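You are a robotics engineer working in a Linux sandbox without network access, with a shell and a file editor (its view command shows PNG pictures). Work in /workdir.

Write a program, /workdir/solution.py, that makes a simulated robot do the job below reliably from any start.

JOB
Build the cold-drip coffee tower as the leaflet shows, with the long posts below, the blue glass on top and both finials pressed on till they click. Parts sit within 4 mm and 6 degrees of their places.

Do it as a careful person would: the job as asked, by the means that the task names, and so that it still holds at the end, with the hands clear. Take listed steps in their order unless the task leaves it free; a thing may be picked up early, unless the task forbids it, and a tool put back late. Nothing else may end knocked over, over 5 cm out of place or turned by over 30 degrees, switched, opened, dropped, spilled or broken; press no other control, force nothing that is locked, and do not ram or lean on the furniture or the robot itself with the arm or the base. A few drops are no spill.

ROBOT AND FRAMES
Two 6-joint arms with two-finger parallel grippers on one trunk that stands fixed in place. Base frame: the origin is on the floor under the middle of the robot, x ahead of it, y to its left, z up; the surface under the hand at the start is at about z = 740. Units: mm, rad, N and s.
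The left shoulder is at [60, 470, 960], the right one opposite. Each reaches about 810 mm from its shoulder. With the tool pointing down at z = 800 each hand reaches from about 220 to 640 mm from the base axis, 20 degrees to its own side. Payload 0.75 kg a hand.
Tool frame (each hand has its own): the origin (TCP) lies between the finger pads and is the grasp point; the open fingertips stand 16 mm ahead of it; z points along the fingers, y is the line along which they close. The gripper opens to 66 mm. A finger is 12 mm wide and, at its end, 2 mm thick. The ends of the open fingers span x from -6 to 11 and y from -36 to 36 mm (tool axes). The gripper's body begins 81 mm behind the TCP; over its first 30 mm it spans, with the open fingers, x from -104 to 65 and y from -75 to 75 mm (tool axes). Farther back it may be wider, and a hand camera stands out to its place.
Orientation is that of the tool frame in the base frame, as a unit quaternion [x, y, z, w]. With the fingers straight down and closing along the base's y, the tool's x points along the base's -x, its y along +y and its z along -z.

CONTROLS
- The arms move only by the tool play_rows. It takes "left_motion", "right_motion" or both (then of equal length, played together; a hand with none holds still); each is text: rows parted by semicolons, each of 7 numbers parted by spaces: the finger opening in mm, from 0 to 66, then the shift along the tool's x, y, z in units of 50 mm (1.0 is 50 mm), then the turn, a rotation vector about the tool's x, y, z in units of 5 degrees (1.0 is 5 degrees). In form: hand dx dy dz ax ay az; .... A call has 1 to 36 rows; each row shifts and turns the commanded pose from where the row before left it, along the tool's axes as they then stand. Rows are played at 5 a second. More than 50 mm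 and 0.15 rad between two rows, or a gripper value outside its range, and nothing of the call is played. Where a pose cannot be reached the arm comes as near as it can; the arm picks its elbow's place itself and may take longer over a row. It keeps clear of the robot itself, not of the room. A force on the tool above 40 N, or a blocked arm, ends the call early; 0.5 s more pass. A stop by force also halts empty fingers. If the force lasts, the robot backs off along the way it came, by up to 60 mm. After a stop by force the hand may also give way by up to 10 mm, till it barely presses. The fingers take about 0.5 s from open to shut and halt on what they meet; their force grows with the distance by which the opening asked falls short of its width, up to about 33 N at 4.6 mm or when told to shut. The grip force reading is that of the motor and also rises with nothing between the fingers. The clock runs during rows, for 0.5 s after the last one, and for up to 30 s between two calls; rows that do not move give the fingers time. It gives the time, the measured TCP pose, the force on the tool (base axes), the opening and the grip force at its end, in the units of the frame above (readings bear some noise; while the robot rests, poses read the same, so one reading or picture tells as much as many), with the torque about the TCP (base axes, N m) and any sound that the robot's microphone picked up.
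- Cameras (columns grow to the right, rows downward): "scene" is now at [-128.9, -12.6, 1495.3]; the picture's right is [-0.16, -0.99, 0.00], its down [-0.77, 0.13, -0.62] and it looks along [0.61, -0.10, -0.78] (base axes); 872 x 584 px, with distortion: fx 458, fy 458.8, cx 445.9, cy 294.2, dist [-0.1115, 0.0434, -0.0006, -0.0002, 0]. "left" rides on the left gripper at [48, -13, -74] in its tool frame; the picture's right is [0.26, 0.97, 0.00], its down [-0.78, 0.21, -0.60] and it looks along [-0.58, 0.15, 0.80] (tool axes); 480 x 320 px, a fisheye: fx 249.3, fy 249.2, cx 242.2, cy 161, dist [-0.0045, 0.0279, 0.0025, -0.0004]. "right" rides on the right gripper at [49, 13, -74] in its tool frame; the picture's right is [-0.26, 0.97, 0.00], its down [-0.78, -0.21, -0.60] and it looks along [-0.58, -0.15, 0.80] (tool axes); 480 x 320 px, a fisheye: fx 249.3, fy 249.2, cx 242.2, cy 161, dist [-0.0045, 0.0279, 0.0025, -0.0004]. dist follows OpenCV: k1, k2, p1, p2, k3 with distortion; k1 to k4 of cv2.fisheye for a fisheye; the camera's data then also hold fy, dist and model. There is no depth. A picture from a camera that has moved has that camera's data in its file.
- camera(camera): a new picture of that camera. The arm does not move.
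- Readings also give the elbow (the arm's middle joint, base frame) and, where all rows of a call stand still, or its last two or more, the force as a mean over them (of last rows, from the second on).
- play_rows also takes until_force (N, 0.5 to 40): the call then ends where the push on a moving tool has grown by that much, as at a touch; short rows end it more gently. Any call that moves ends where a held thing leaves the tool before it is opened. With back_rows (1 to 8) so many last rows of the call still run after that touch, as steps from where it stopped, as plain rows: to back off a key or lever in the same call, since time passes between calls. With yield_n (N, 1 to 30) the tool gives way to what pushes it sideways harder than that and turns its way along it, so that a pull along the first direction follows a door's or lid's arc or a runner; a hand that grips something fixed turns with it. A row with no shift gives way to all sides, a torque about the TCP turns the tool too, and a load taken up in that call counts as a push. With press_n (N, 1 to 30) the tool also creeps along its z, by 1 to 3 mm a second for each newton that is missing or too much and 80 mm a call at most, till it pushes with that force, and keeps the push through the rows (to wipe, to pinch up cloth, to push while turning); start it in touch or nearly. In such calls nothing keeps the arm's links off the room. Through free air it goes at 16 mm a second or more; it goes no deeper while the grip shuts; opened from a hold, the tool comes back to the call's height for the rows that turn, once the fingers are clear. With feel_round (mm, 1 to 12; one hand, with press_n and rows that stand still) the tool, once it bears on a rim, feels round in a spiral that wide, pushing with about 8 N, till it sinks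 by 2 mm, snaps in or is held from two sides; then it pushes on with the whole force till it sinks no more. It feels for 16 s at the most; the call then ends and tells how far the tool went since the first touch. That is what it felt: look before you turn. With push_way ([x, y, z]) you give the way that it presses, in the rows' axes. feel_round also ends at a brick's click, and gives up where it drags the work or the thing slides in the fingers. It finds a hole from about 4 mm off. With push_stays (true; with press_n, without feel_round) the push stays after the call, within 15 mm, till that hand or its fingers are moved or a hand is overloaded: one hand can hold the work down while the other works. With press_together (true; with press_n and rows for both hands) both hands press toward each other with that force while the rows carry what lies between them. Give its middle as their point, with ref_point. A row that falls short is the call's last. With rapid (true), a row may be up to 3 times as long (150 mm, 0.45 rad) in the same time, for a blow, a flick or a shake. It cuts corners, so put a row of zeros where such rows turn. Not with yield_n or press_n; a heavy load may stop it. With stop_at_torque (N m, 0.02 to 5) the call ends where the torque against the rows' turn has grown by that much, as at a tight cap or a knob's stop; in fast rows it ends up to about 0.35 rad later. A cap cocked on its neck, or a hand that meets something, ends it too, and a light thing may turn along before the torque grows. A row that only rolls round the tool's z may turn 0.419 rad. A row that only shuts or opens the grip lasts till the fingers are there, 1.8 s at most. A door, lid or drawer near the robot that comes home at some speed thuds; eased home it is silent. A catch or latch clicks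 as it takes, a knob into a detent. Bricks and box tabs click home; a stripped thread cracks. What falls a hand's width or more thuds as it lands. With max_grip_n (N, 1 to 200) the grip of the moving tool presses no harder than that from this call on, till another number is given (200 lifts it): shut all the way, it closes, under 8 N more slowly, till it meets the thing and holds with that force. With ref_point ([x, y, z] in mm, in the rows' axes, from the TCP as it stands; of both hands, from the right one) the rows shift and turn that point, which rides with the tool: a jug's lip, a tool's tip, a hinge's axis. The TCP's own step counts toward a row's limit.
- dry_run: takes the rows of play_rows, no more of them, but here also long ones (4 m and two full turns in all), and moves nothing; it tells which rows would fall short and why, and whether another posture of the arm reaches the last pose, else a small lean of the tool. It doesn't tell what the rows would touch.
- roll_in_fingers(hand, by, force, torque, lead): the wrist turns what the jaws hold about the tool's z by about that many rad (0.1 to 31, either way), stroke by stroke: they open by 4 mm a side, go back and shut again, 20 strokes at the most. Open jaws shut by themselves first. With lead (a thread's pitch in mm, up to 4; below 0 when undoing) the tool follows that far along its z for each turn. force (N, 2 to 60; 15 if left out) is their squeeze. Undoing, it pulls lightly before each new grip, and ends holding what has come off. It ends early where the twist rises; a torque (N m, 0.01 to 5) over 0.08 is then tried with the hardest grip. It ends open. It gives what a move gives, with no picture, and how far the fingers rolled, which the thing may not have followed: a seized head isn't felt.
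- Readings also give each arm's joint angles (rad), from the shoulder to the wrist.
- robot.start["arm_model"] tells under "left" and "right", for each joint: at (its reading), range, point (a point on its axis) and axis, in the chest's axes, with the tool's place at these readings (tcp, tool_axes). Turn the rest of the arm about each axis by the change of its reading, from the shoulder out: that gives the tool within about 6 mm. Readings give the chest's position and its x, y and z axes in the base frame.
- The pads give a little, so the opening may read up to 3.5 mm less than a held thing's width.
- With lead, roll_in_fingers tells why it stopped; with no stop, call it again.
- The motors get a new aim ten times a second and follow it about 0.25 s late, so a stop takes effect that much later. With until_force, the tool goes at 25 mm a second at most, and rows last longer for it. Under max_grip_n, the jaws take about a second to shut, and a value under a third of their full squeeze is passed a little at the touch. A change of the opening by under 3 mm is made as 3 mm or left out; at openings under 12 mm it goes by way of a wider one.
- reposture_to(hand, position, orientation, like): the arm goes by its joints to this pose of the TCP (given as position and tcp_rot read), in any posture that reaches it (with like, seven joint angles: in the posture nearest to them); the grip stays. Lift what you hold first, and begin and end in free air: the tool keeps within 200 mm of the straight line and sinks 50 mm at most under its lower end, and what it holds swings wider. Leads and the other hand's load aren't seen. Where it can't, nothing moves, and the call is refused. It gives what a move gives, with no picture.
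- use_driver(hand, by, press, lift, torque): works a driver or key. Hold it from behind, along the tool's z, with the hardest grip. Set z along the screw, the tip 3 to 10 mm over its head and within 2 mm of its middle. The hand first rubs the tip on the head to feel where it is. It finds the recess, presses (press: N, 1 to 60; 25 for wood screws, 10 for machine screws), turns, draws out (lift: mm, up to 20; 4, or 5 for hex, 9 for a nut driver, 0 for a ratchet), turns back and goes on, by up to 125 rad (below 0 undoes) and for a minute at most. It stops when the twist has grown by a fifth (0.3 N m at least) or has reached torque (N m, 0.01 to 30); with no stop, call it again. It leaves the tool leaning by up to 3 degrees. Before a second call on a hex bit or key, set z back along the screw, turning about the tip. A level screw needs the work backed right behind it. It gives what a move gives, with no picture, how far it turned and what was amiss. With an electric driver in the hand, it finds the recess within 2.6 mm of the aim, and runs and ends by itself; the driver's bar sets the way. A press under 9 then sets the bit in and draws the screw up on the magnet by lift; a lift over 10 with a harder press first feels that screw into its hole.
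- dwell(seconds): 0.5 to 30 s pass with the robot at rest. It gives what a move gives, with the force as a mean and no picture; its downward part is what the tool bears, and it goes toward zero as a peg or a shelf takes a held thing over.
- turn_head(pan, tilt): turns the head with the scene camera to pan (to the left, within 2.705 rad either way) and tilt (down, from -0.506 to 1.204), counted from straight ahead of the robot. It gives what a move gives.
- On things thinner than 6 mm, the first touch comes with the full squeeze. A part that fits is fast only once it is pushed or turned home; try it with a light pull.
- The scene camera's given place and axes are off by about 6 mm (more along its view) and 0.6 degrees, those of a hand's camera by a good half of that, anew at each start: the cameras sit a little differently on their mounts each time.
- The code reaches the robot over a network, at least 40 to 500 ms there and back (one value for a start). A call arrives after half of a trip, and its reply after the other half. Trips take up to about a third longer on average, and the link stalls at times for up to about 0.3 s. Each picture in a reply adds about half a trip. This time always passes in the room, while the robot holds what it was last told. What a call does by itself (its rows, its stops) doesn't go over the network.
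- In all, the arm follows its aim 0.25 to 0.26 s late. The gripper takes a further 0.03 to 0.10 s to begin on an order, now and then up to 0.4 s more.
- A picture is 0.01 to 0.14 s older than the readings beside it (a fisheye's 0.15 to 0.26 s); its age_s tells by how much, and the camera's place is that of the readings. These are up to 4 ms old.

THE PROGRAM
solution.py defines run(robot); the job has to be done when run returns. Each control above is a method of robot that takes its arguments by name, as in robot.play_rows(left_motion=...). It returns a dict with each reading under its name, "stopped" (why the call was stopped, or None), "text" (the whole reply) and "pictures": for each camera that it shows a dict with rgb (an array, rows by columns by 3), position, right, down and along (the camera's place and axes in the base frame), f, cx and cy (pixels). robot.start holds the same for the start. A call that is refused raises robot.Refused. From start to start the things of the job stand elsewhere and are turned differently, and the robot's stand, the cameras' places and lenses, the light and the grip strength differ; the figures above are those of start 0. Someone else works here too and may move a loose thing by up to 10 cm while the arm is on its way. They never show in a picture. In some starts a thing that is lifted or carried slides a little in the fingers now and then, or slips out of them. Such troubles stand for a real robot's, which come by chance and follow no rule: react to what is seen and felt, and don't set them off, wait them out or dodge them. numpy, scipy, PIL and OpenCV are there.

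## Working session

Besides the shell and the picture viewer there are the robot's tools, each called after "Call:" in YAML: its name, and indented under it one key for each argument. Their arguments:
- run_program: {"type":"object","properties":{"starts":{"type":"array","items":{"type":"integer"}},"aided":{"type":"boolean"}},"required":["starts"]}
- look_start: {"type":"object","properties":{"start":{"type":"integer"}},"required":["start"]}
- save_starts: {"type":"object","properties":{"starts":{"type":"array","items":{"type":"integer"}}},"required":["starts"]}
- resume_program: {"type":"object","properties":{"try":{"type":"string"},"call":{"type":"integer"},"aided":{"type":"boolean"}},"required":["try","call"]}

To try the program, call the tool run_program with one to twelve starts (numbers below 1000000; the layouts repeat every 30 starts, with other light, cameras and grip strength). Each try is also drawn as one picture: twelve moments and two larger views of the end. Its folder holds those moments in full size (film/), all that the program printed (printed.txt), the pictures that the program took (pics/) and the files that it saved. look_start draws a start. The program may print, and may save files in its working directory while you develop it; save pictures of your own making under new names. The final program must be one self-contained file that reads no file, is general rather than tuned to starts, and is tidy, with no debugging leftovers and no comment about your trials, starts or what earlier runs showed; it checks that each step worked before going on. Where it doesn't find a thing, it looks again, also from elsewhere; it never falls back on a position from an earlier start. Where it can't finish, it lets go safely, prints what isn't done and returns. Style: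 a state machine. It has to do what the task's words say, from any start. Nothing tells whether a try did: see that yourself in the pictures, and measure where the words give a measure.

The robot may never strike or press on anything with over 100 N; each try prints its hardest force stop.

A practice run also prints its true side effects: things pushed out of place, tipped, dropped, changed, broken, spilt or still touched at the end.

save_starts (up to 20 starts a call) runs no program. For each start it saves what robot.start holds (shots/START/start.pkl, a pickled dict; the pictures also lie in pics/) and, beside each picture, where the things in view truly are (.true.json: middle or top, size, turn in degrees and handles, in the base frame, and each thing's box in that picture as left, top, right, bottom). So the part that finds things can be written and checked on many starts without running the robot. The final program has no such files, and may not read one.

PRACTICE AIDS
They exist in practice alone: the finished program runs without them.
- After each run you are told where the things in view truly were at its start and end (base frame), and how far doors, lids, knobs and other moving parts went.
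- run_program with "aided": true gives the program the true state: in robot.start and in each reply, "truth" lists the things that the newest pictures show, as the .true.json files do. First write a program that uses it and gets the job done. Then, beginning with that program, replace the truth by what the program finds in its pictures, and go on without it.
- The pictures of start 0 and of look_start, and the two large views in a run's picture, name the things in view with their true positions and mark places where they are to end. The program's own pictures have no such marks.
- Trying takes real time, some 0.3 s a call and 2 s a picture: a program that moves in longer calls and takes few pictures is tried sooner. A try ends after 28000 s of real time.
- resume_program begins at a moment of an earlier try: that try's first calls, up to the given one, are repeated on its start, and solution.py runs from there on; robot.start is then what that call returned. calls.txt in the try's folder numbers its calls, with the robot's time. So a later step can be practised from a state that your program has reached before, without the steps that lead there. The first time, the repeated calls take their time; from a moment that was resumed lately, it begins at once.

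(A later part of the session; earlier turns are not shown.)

```bash
cd /workdir; ls -la . src dev; wc -l src/* dev/*.py; cat src/10_math.py src/20_shapes.py src/25_parts.py
```

```text
.:
total 52
drwxr-xr-x  8 agent agent 4096 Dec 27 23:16 .
drwxr-xr-x 22 root  root  4096 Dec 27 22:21 ..
drwxr-xr-x  2 agent agent 4096 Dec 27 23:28 dev
-rwxr-xr-x  1 agent agent   59 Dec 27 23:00 mk.sh
-rw-r--r--  1 agent agent  717 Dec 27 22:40 mont.py
drwxr-xr-x  2 agent agent 4096 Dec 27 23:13 pics
drwxr-xr-x 13 agent agent 4096 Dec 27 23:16 runs
drwxr-xr-x 32 agent agent 4096 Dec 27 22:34 shots
-rw-r--r--  1 agent agent 6926 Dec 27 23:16 solution.py
drwxr-xr-x  2 agent agent 4096 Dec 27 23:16 src
drwxr-xr-x  3 agent agent 4096 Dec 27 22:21 start0
-rw-r--r--  1 agent agent  776 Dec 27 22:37 tab.py

dev:
total 208872
drwxr-xr-x 2 agent agent      4096 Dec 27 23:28 .
drwxr-xr-x 8 agent agent      4096 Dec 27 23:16 ..
-rw-r--r-- 1 agent agent 106915667 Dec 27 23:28 ba.pkl
-rw-r--r-- 1 agent agent      7118 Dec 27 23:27 ba.py
-rw-r--r-- 1 agent agent      1854 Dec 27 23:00 e1.py
-rw-r--r-- 1 agent agent      1718 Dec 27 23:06 e2.py
-rw-r--r-- 1 agent agent      1602 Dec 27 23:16 e3.py
-rw-r--r-- 1 agent agent 106899155 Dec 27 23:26 fits.pkl
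-rw-r--r-- 1 agent agent      1787 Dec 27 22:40 head0.py
-rw-r--r-- 1 agent agent      3943 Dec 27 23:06 head1.py
-rw-r--r-- 1 agent agent      1381 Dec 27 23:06 kin.py
-rw-r--r-- 1 agent agent      3825 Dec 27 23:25 lib.py
-rw-r--r-- 1 agent agent      1960 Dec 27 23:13 rect.py
-rw-r--r-- 1 agent agent       674 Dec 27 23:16 t1.py
-rw-r--r-- 1 agent agent      1256 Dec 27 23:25 t2.py

src:
total 40
drwxr-xr-x 2 agent agent 4096 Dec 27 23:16 .
drwxr-xr-x 8 agent agent 4096 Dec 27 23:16 ..
-rw-r--r-- 1 agent agent 2147 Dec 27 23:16 10_math.py
-rw-r--r-- 1 agent agent 6152 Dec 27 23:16 20_shapes.py
-rw-r--r-- 1 agent agent 3355 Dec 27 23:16 25_parts.py
-rw-r--r-- 1 agent agent  552 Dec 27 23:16 28_palette.py
-rw-r--r-- 1 agent agent 9052 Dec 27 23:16 30_view.py
   81 src/10_math.py
  111 src/20_shapes.py
   59 src/25_parts.py
    5 src/28_palette.py
  166 src/30_view.py
   94 dev/ba.py
   38 dev/e1.py
   27 dev/e2.py
   29 dev/e3.py
   32 dev/head0.py
   73 dev/head1.py
   26 dev/kin.py
   64 dev/lib.py
   33 dev/rect.py
   13 dev/t1.py
   22 dev/t2.py
  873 total
import cv2
import numpy as np
from scipy.spatial import ConvexHull
from scipy.spatial.transform import Rotation

# ---------------------------------------------------------------- frames

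UP = np.array([0.0, 0.0, 1.0])
TABLE = 740.0


def unit(v):
    return v / np.maximum(np.linalg.norm(v, axis=-1, keepdims=True), 1e-12)


def length(v):
    return float(np.linalg.norm(v))


def wrap(angle):
    return (angle + np.pi) % (2 * np.pi) - np.pi


def turn(vector):
    """Rotation matrix of a rotation vector."""
    return cv2.Rodrigues(np.asarray(vector, float))[0]


def turn_vector(matrix):
    return Rotation.from_matrix(matrix).as_rotvec()


def about_y(angle):
    c, s = np.cos(angle), np.sin(angle)
    return np.array([[c, 0, s], [0, 1, 0], [-s, 0, c]])


def about_z(angle):
    c, s = np.cos(angle), np.sin(angle)
    return np.array([[c, -s, 0], [s, c, 0], [0, 0, 1]])


class Pose:
    """A rigid placement: position p and rotation matrix R."""

    def __init__(self, p=(0, 0, 0), R=None):
        self.p = np.array(p, float)
        self.R = np.eye(3) if R is None else np.array(R, float)

    def __mul__(self, other):
        return Pose(self.R @ other.p + self.p, self.R @ other.R)

    def inverse(self):
        return Pose(-self.R.T @ self.p, self.R.T)

    def out(self, points):
        """Points given in this frame, in the outer frame."""
        return np.asarray(points, float) @ self.R.T + self.p

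    def into(self, points):
        """Points given in the outer frame, in this frame."""
        return (np.asarray(points, float) - self.p) @ self.R

    def shifted(self, shift):
        return Pose(self.p + shift, self.R)

    def nudged(self, twist):
        """Shifted by twist[:3] and turned about its own origin by twist[3:], in the outer axes."""
        return Pose(self.p + twist[:3], turn(twist[3:]) @ self.R)

    def twist_to(self, other):
        return np.r_[other.p - self.p, turn_vector(other.R @ self.R.T)]

    @property
    def yaw(self):
        return float(np.arctan2(self.R[1, 0], self.R[0, 0]))

    @property
    def lean(self):
        return float(np.arccos(np.clip(self.R[2, 2], -1, 1)))


# ---------------------------------------------------------------- shapes

TOP, IRON, BRASS, WALNUT, BEECH, AMBER, BLUE, CLEAR, BLACK, STEEL, OTHER, UNSEEN = range(12)


class Shape:
    """A part as turned profiles and convex blocks, with the lines that can show as its outline.

    A profile is (x, y, [(radius, height, stuff of the band up to the next point), ...]);
    a block is (corner points, stuff).
    """

    def __init__(self, profiles=(), blocks=(), spacing=2.0):
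        self.bands = np.array([(x, y, a[0], a[1], b[0], b[1] + 0.01 * (a[1] == b[1]), a[2])
                               for x, y, points in profiles
                               for a, b in zip(points, points[1:])]).reshape(-1, 7)
        self.blocks = []
        points, tangents = [], []
        for x, y, profile in profiles:
            for r, z, _ in profile:
                if r > 0:
                    a = np.linspace(0, 2 * np.pi, max(24, int(2 * np.pi * r / spacing)), endpoint=False)
                    points.append(np.c_[x + r * np.cos(a), y + r * np.sin(a), z + 0 * a])
                    tangents.append(np.c_[-np.sin(a), np.cos(a), 0 * a] * (a[1] * r))
        for corners, stuff in blocks:
            hull = ConvexHull(np.array(corners, float))
            self.blocks.append((np.unique(hull.equations.round(6), axis=0), stuff))
            for i, j in zip(*np.nonzero(hull.neighbors > np.arange(len(hull.simplices))[:, None])):
                if hull.equations[i, :3] @ hull.equations[hull.neighbors[i, j], :3] < 0.9995:
                    a, b = hull.points[np.delete(hull.simplices[i], j)]
                    count = max(1, int(length(b - a) / spacing))
                    points.append(a + (b - a) * (np.arange(count)[:, None] + 0.5) / count)
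                    tangents.append(np.tile((b - a) / count, (count, 1)))
        self.points, self.tangents = np.vstack(points), np.vstack(tangents)
        self.low, self.high = self.points.min(0), self.points.max(0)
        self.middle = (self.low + self.high) / 2
        self.reach = float(np.linalg.norm(self.points - self.middle, axis=1).max()) + 1
        self.spacing = spacing

    def cast(self, origin, rays):
        """Distance to the first hit of each unit ray, and the stuff there."""
        depth, stuff = np.full(len(rays), np.inf), np.full(len(rays), OTHER)
        to_middle = self.middle - origin
        near = np.flatnonzero(to_middle @ to_middle - np.maximum(rays @ to_middle, 0) ** 2 < self.reach ** 2)
        if not len(near):
            return depth, stuff
        d = rays[near]
        hits, stuffs = [], []
        with np.errstate(all="ignore"):
            if len(self.bands):
                x, y, r0, z0, r1, z1, kind = self.bands.T
                slope = (r1 - r0) / (z1 - z0)
                ox, oy, radius = origin[0] - x, origin[1] - y, r0 + slope * (origin[2] - z0)
                a = (d[:, :2] ** 2).sum(1)[:, None] - (d[:, 2:] * slope) ** 2
                b = d[:, :1] * ox + d[:, 1:2] * oy - d[:, 2:] * slope * radius
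                root = np.sqrt(b * b - a * (ox * ox + oy * oy - radius * radius))
                for t in ((-b - root) / a, (-b + root) / a):
                    z = origin[2] + t * d[:, 2:]
                    hits.append(np.where((t > 0) & ((z - z0) * (z - z1) <= 0), t, np.inf))
                    stuffs.append(kind)
            for planes, kind in self.blocks:
                rate = d @ planes[:, :3].T
                t = -(planes[:, :3] @ origin + planes[:, 3]) / rate
                enter = np.where(rate < 0, t, -np.inf).max(1)
                leave = np.where(rate >= 0, t, np.inf).min(1)
                hits.append(np.where((enter < leave) & (enter > 0), enter, np.inf)[:, None])
                stuffs.append([kind])
        hits = np.hstack(hits)
        depth[near] = hits.min(1)
        stuff[near] = np.where(np.isfinite(depth[near]), np.concatenate(stuffs)[hits.argmin(1)], OTHER)
        return depth, stuff

    def outline(self, eye):
        """Points where, seen from the eye, the part ends or one stuff meets another.

        Gives the points, their tangents (as long as the piece of line that each stands for),
        the outward directions across the line of sight, and the stuff inside.
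        """
        points, tangents = [self.points], [self.tangents]
        for x, y, r0, z0, r1, z1, _ in self.bands:
            slope, away = (r1 - r0) / (z1 - z0), np.hypot(eye[0] - x, eye[1] - y)
            cosine = (r0 + slope * (eye[2] - z0)) / max(away, 1e-6)
            if abs(cosine) < 1 and abs(z1 - z0) > 1:
                count = max(1, int(np.hypot(r1 - r0, z1 - z0) / self.spacing))
                for side in (-1, 1):
                    a = np.arctan2(eye[1] - y, eye[0] - x) + side * np.arccos(cosine)
                    line = np.array([(r1 - r0) * np.cos(a), (r1 - r0) * np.sin(a), z1 - z0]) / count
                    start = np.array([x + r0 * np.cos(a), y + r0 * np.sin(a), z0])
                    points.append(start + line * (np.arange(count)[:, None] + 0.5))
                    tangents.append(np.tile(line, (count, 1)))
        points, tangents = np.vstack(points), np.vstack(tangents)
        sight = points - eye
        far = np.linalg.norm(sight, axis=1)
        across = unit(np.cross(tangents, sight))
        depth, stuff = self.cast(eye, unit(np.vstack([sight - 0.04 * across, sight + 0.04 * across])))
        depth, stuff = depth.reshape(2, -1), stuff.reshape(2, -1)
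        flip = depth[1] < depth[0]
        inside = np.where(flip, stuff[1], stuff[0])
        keep = ((stuff[0] != stuff[1]) & (stuff != UNSEEN).all(0)
                & (np.abs(depth.min(0) - far) < 2.5) & (depth.max(0) > far - 0.5))
        across[flip] *= -1
        return points[keep], tangents[keep], across[keep], inside[keep]


def slab(half_x, half_y, z0, z1, corner=0.0, x=0.0):
    """Corner points of a plate with rounded corners."""
    arc = np.linspace(0, np.pi / 2, 6 if corner else 1)
    return [(x + sx * (half_x - corner + corner * np.cos(a)), sy * (half_y - corner + corner * np.sin(a)), z)
            for sx in (-1, 1) for sy in (-1, 1) for a in arc for z in (z0, z1)]


SPAN = 68.0          # from the tower's axis to a post's
PLATE = 22.0         # top of the base plate
BRIDGE = 12.0        # thickness of a bridge
TENON = 26.0         # length of a post's tenon
FOOT = 21.0          # length of a glass's foot, which hangs through the bridge
RACK = 10.0          # top of the peg board
PEGS = (-75.0, -25.0, 25.0, 75.0)


def post(height):
    shoulder = height - TENON
    return Shape([(0, 0, [(0, 0, BRASS), (10.3, 0, BRASS), (10.3, 16, BRASS), (10, 16, WALNUT), (10, shoulder, WALNUT),
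                          (5, shoulder, BEECH), (5, height - 1.5, BEECH), (3.5, height, BEECH), (0, height, BEECH)])])


def glass(radius, height, stuff):
    return Shape([(0, 0, [(0, 0, BRASS), (20.5, 0, BRASS), (22, 1.5, BRASS), (22, 3, stuff), (22, FOOT, stuff),
                          (radius, FOOT, stuff), (radius, height, stuff), (radius - 3, height, stuff),
                          (radius - 3, FOOT + 3, stuff), (0, FOOT + 3, stuff)])])


def pin(x, z, height, stuff):
    return x, 0, [(5, z, stuff), (5, z + height - 1.5, stuff), (3.5, z + height, stuff), (0, z + height, stuff)]


def finger(side):
    tip = [(x, side * y, 16) for x in (-4, 8) for y in (0, 2)]
    waist = [(-18, 0, -30), (27, 0, -30), (-18, side * 18, -30), (27, side * 18, -30)]
    root = [(x, side * y, z) for x, z in ((-23, -25), (30, -25), (-28, -50), (36, -42), (36, -56), (-24, -80), (28, -80))
            for y in (-1, 28)]
    return Shape(blocks=[(tip + waist, BLACK), (root, UNSEEN)], spacing=1.5)


SHAPES = {
    "base": Shape([pin(-SPAN, PLATE, 16, BRASS), pin(SPAN, PLATE, 16, BRASS),
                   (0, 0, [(36, PLATE, BRASS), (36, PLATE + 3, BRASS), (35, PLATE + 4, BRASS), (33.5, PLATE + 4, BRASS),
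                           (32.5, PLATE + 3, BRASS), (32.5, PLATE, BRASS)])],
                  [(slab(95, 55, 2, PLATE, 14), IRON)], spacing=2.5),
    "board": Shape([pin(x, RACK, 14, BEECH) for x in PEGS], [(slab(100, 30, 0, RACK), BEECH)], spacing=4),
    "long post": post(135),
    "short post": post(95),
    "bridge": Shape([(0, 0, [(24.5, 0, WALNUT), (36.5, 0, WALNUT), (36.5, BRIDGE, WALNUT), (24.5, BRIDGE, WALNUT),
                             (24.5, 0, WALNUT)])],
                    [(slab(26, 14, 0, BRIDGE, x=x), WALNUT) for x in (-57, 57)], spacing=2.5),
    "carafe": Shape([(0, 0, [(0, 0, CLEAR), (29, 0, CLEAR), (30.5, 2, CLEAR), (30.5, 50, CLEAR), (24.5, 65, CLEAR),
                             (25.5, 76, CLEAR), (0, 76, CLEAR)])], spacing=2.5),
    "amber glass": glass(28.5, 58, AMBER),
    "blue glass": glass(30.5, 80, BLUE),
    "filter": Shape([(0, 0, [(0, 0, STEEL), (17.5, 0, STEEL), (17.5, 3, STEEL), (2.5, 3, STEEL), (2.5, 52, BLACK),
                             (6.5, 52, BLACK), (6.5, 67, BLACK), (5.5, 68, BLACK), (0, 68, BLACK)])], spacing=1.5),
    "finial": Shape([(0, 0, [(0, 0, BRASS), (10, 0, BRASS), (10, 11, BRASS), (9.3, 12, BRASS), (11, 17, BRASS),
                             (11, 21, BRASS), (8.5, 24, BRASS), (0, 24, BRASS)])], spacing=1.5),
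    "lid": Shape([(0, 0, [(0, 0, WALNUT), (26.3, 0, WALNUT), (26.3, 7, WALNUT), (30, 7, WALNUT), (30, 12, WALNUT),
                          (6.5, 12, BRASS), (6.5, 22, BRASS), (9, 22, BRASS), (9, 28.5, BRASS), (7.5, 30, BRASS),
                          (0, 30, BRASS)])]),
}
FINGERS = {side: finger(side) for side in (-1, 1)}
```

```bash
cd /workdir; cat src/28_palette.py src/30_view.py dev/lib.py
```

```text
def _p(stuff,rgb,s):
    rgb=np.array(rgb)/225.; r,g,b=np.log(rgb+.04); return (stuff,0.01/np.prod(s),np.array([(r+g+b)/3,r-g,g-b],np.float32),np.diag(1/np.array(s)).astype(np.float32))
PALETTE=[_p(TOP,(210,210,210),(.15,.02,.03)),_p(IRON,(65,68,76),(.3,.04,.06)),_p(BRASS,(150,115,22),(.3,.06,.3)),_p(WALNUT,(80,46,26),(.35,.09,.15)),
 _p(BEECH,(165,120,68),(.25,.06,.12)),_p(AMBER,(135,77,28),(.2,.1,.25)),_p(BLUE,(85,130,175),(.2,.15,.1)),_p(CLEAR,(165,190,195),(.12,.05,.04)),_p(BLACK,(28,26,22),(.3,.06,.1)),_p(STEEL,(130,130,135),(.3,.03,.04))]

# ---------------------------------------------------------------- pictures

def colour_features(rgb):
    """Brightness and two hue ratios, as logarithms, of colours given relative to the table's white."""
    r, g, b = np.moveaxis(np.log(np.maximum(rgb, 0) + 0.04), -1, 0)
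    return np.stack([(r + g + b) / 3, r - g, g - b], -1)


def stuff_odds(rgb):
    """For each colour the probability of each stuff."""
    features = colour_features(rgb).astype(np.float32)
    odds = np.zeros(features.shape[:-1] + (OTHER + 1,), np.float32)
    for stuff, weight, mean, whiten in PALETTE:
        z = (features - mean) @ whiten
        odds[..., stuff] += weight * (1 + (z * z).sum(-1) / 8) ** -5.5
    odds[..., OTHER] += 0.02
    return odds / odds.sum(-1, keepdims=True)


class View:
    """One picture with its lens and the pose that the robot gave for it."""

    def __init__(self, picture):
        self.rgb = np.asarray(picture["rgb"], np.float32)
        self.size = np.array(self.rgb.shape[1::-1])
        self.focal = np.array([picture["f"], picture.get("fy", picture["f"])])
        self.centre = np.array([picture["cx"], picture["cy"]])
        self.dist = np.r_[picture.get("dist", []), np.zeros(5)]
        self.fisheye = picture.get("model") == "fisheye"
        u, _, v = np.linalg.svd(np.array([picture["right"], picture["down"], picture["along"]], float).T)
        self.given = Pose(picture["position"], u @ v)
        self.pose = self.given
        self.white = None
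        self.odds = None

    def pixels(self, points):
        """Where points of the base frame show; far outside the picture if they lie behind the lens."""
        x, y, z = np.moveaxis(self.pose.into(points), -1, 0)
        k = self.dist
        if self.fisheye:
            radius = np.maximum(np.hypot(x, y), 1e-9)
            angle = np.minimum(np.arctan2(radius, z), 1.5)
            a2 = angle * angle
            scale = angle * (1 + a2 * (k[0] + a2 * (k[1] + a2 * (k[2] + a2 * k[3])))) / radius
            x, y = x * scale, y * scale
        else:
            z = np.maximum(z, 1e-3)
            x, y = np.clip(x / z, -3, 3), np.clip(y / z, -3, 3)
            r2 = x * x + y * y
            scale = 1 + r2 * (k[0] + r2 * (k[1] + r2 * k[4]))
            x, y = (x * scale + 2 * k[2] * x * y + k[3] * (r2 + 2 * x * x),
                    y * scale + k[2] * (r2 + 2 * y * y) + 2 * k[3] * x * y)
        return np.stack([x, y], -1) * self.focal + self.centre

    def shows(self, pixels, margin=3):
        return ((pixels >= margin) & (pixels <= self.size - 1 - margin)).all(-1)

    def sample(self, image, pixels):
        flat = pixels.reshape(-1, 2).astype(np.float32)
        padded = np.resize(flat, (len(flat) // 512 + 1, 512, 2))
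        values = cv2.remap(image, padded, None, cv2.INTER_LINEAR, borderMode=cv2.BORDER_REPLICATE)
        return values.reshape(-1, *image.shape[2:])[:len(flat)].reshape(pixels.shape[:-1] + image.shape[2:])

    def balance(self, fallback):
        """Takes the table's colour as white, and works out what stuff each pixel may show."""
        grid = np.stack(np.meshgrid(np.arange(240, 720, 12.0), np.arange(-500, 400, 12.0), [TABLE]), -1).reshape(-1, 3)
        pixels = self.pixels(grid)
        colours = self.sample(self.rgb, pixels[self.shows(pixels)]) if self.shows(pixels).any() else np.zeros((0, 3))
        bright = colours.min(1)
        self.white = fallback
        if len(colours) > 100 and np.percentile(bright, 80) > 110:
            level = np.percentile(bright, 80)
            self.white = np.median(colours[(bright > 0.88 * level) & (bright < 1.08 * level)], 0)
        self.odds = stuff_odds(self.rgb / self.white)

    def chance(self, pixels, stuff):
        """Probability of the given stuff at the given pixels."""
        x, y = np.moveaxis(np.clip(np.rint(pixels), 0, self.size - 1).astype(int), -1, 0)
        return self.odds[y, x, stuff]


def cast_all(bodies, eye, rays):
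    """First hit of each ray among (shape, pose) pairs: depth, stuff and the body's number."""
    depth, stuff, owner = np.full(len(rays), np.inf), np.full(len(rays), OTHER), np.full(len(rays), -1)
    for number, (shape, pose) in enumerate(bodies):
        d, s = shape.cast(pose.into(eye), rays @ pose.R)
        nearer = d < depth
        depth[nearer], stuff[nearer], owner[nearer] = d[nearer], s[nearer], number
    return depth, stuff, owner


class Outlines:
    """The outline points that the bodies should show in a view, about one in every three pixels."""

    def __init__(self, view, bodies, wanted=None, step=3.0):
        eye, found = view.pose.p, []
        for number in range(len(bodies)) if wanted is None else wanted:
            shape, pose = bodies[number]
            middle = pose.out(shape.middle)
            spread = view.focal[0] * shape.reach / max(length(middle - eye) - shape.reach, 1)
            if not view.shows(view.pixels(middle), -2 * spread):
                continue
            points, tangents, across, inside = shape.outline(pose.into(eye))
            world = pose.out(points)
            pixels = view.pixels(world)
            pieces = np.linalg.norm(view.pixels(world + tangents @ pose.R.T) - pixels, axis=1)
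            marks = np.floor(np.cumsum(np.minimum(pieces, step)) / step)
            keep = (np.diff(marks, prepend=0) > 0) & view.shows(pixels, 4)
            found.append((np.full(keep.sum(), number), points[keep], world[keep], (tangents @ pose.R.T)[keep],
                          (across @ pose.R.T)[keep], inside[keep]))
        empty = (np.zeros(0, int), *np.zeros((4, 0, 3)), np.zeros(0, int))
        owner, local, world, tangents, across, inside = (np.concatenate(c) for c in zip(empty, *found))
        sight = world - eye
        far = np.linalg.norm(sight, axis=1)
        pixel = (far / view.focal[0])[:, None] * across
        rays = np.vstack([sight + k * pixel for k in (-1.2, -0.2, 0.2, 1.5, 4.0)])
        depth, stuff, hit = (a.reshape(5, -1) for a in cast_all(bodies, eye, unit(rays)))
        keep = ((hit[1] == owner) & (stuff[0] == inside) & (stuff[1] == inside) & (stuff[2] != inside)
                & (stuff[3] != inside) & (stuff[2] == stuff[3]) & (depth[2] > far - 4)
                & ~((stuff[4] == UNSEEN) | ((stuff[4] == BLACK) & (depth[4] < far - 4))))
        self.owner, self.local, self.world = owner[keep], local[keep], world[keep]
        self.inside, self.outside = inside[keep], stuff[3][keep]
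        self.grounded = (np.minimum(depth[2] - far, (self.drop(world) * far / np.maximum(-sight[:, 2], 1))) < 4)[keep]
        self.pixels = view.pixels(self.world)
        along = unit(view.pixels(self.world + 0.1 * unit(tangents[keep])) - self.pixels)
        normal = along[:, ::-1] * (1, -1)
        outward = view.pixels(self.world + 0.1 * across[keep]) - self.pixels
        self.normal = normal * np.sign((normal * outward).sum(1))[:, None]

    @staticmethod
    def drop(points):
        return points[:, 2] - TABLE

    def match(self, view, shift=(0.0, 0.0)):
        """How well the colours on both sides of each point agree with the model, from 0 to 1."""
        pixels = self.pixels + np.asarray(shift)[..., None, :]
        inner = view.chance(pixels - 1.6 * self.normal, self.inside)
        outer = view.chance(pixels + 2.2 * self.normal, self.inside)
        return np.sqrt(inner) * (1 - outer)

    def search(self, view, reach):
        """Looks along each point's normal for its edge: the offset in pixels and a quality from 0 to 1."""
        reach = np.broadcast_to(reach, len(self.owner))
        steps = np.arange(-2 * int(reach.max(initial=1) + 4), 2 * int(reach.max(initial=1) + 4) + 1) / 2
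        line = self.pixels[:, None] + steps[:, None] * self.normal[:, None]
        side = self.normal[:, None, ::-1] * (1, -1)
        colour = sum(view.sample(view.rgb, line + k * side) for k in (-1, 0, 1)) / (3 * view.white)
        own = view.chance(line, self.inside[:, None])
        slope = np.linalg.norm(colour[:, 9:-5] - colour[:, 5:-9], axis=2)
        inner = np.maximum(own[:, 2:-12], own[:, 4:-10])
        outer = np.minimum(own[:, 10:-4], own[:, 12:-2])
        peak = (slope >= np.roll(slope, 1, 1)) & (slope > np.roll(slope, -1, 1))
        quality = peak * np.tanh(slope / 0.12) ** 2 * np.sqrt(inner) * (1 - 0.85 * outer)
        offsets = steps[7:-7]
        best = (quality * np.exp(-0.5 * (offsets / reach[:, None]) ** 2) * (np.abs(offsets) <= reach[:, None])).argmax(1)
        rows = np.arange(len(best))
        left, top, right = (slope[rows, np.clip(best + k, 0, len(offsets) - 1)] for k in (-2, 0, 2))
        fine = np.clip(0.5 * (left - right) / np.minimum(left - 2 * top + right, -1e-6), -0.5, 0.5)
        return offsets[best] + fine, quality[rows, best] * (np.abs(offsets[best]) <= reach)

    def gradient(self, view):
        """Pixels that each point moves along its normal for a millimetre along each base axis."""
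        moved = view.pixels(self.world[:, None] + 0.05 * np.eye(3)) - self.pixels[:, None]
        return (moved * self.normal[:, None]).sum(2) / 0.05

import glob,pickle,json,os,sys
_src=''.join(open(f).read() for f in sorted(glob.glob('/workdir/src/*.py')))
exec(compile(_src,'src','exec'))
np.set_printoptions(precision=2,suppress=True,linewidth=200)
NAMES={'iron tower base':'base','long post':'long post','short post':'short post','wooden bridge':'bridge','small carafe':'carafe','amber brewing glass':'amber glass','stemmed filter':'filter','blue water glass':'blue glass','wooden lid':'lid','brass finial':'finial','peg board':'board'}
def truth_bodies(T):
    out=[]
    for t in T:
        if t['name'] in NAMES:
            k=NAMES[t['name']]; out.append((k,Pose([*t['centre'][:2],t['centre'][2]-t['size'][2]/2 if t['foot_top_z'][0] not in(740,750) else t['foot_top_z'][0]],about_z(np.radians(t['yaw'])))))
    return out
def start_truth(s):
    s%=30;T=[]
    for c in('scene','left','right'):
        for t in json.load(open(f'/workdir/shots/{s}/pics/000_{c}.true.json'))['things']:
            if not any(u['name']==t['name'] and u['centre']==t['centre'] for u in T): T.append(t)
    return T
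def overlay(view,o,res=None,sc=2,rot=False,q=None):
    im=cv2.resize(np.clip(view.rgb[...,::-1],0,255).astype(np.uint8),None,fx=sc,fy=sc,interpolation=cv2.INTER_CUBIC)
    for i,p in enumerate(o.pixels):
        c=(0,255,0) if res is None or (abs(res[i])<1 and (q is None or q[i]>.2)) else (0,0,255)
        cv2.circle(im,tuple(np.rint(((p+.5)*sc-.5)*4).astype(int)),3,c,-1,cv2.LINE_AA,2)
    return im[::-1,::-1].copy() if rot else im
def grid(ims,cols,path='/workdir/pics/a.png'):
    ims=list(ims)
    h=max(i.shape[0] for i in ims);w=max(i.shape[1] for i in ims)
    ims=[cv2.copyMakeBorder(i,0,h-i.shape[0],0,w-i.shape[1],0) for i in ims]
    while len(ims)%cols: ims.append(ims[0]*0)
    cv2.imwrite(path,np.vstack([np.hstack(ims[i:i+cols]) for i in range(0,len(ims),cols)]))
def rpose(r,h): return Pose(r[h+'_position'],Rotation.from_quat(r[h+'_tcp_rot']).as_matrix())
def finger_bodies(tool,w): return [(FINGERS[s],tool*Pose([0,s*w/2,0])) for s in(-1,1)]
def fitcam(v,bodies,mount=None,w=66,coarse=30,sig=(8,.06),extra=[]):
    """camera-only fit against fixed bodies"""
    def B(): return bodies+(finger_bodies(v.pose*mount.inverse(),w) if mount else [])+extra
    n=range(len(bodies)); p0=v.pose
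    if coarse:
        o=Outlines(v,B(),n,step=6)
        g=np.stack(np.meshgrid(*[np.arange(-coarse,coarse+1,2.)]*2),-1).reshape(-1,2)
        sc=o.match(v,g).mean(1) if len(o.owner) else np.zeros(len(g))
        sc=cv2.GaussianBlur(sc.reshape(coarse+1,-1),(0,0),1).ravel()
        s=g[sc.argmax()]/v.focal
        v.pose=Pose(v.pose.p,v.pose.R@turn([s[1],-s[0],0]))
    for reach in (10,8,6,4,3,2,2):
        o=Outlines(v,B(),n); r,q=o.search(v,reach); g=o.gradient(v)
        J=-np.c_[g,np.cross(o.world-v.pose.p,g)]
        P=np.diag([sig[0]**-2.]*3+[sig[1]**-2.]*3); x0=v.pose.twist_to(p0); x=np.zeros(6)
        for it in range(5):
            wt=q/(1+((r-J@x)/(reach*.3))**2)/(reach*.3)**2*.3
            H=J.T@(J*wt[:,None])+P; x=np.linalg.solve(H,J.T@(wt*r)+P@x0)
        v.pose=v.pose.nudged(x)
    o=Outlines(v,B(),n); r,q=o.search(v,2.5)
    return o,r,q,np.linalg.inv(H)
def coarse3(v,bodies,mount,w,span=32):
    best=(-1,None);p0=v.pose
    g=np.stack(np.meshgrid(*[np.arange(-span,span+1,2.)]*2),-1).reshape(-1,2)
    for roll in (-.07,-.035,0,.035,.07):
        v.pose=Pose(p0.p,p0.R@about_z(roll))
        o=Outlines(v,bodies+(finger_bodies(v.pose*mount.inverse(),w) if mount else []),range(len(bodies)),step=6)
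        if not len(o.owner): continue
        sc=cv2.GaussianBlur(o.match(v,g).mean(1).reshape(span+1,-1),(0,0),1.2).ravel()
        s=g[sc.argmax()]/v.focal
        if sc.max()>best[0]: best=(sc.max(),Pose(p0.p,v.pose.R@turn([s[1],-s[0],0])))
    v.pose=best[1] or p0
def jq(r,h): return np.delete(np.array(r[h+'_joint angles']),2)
```

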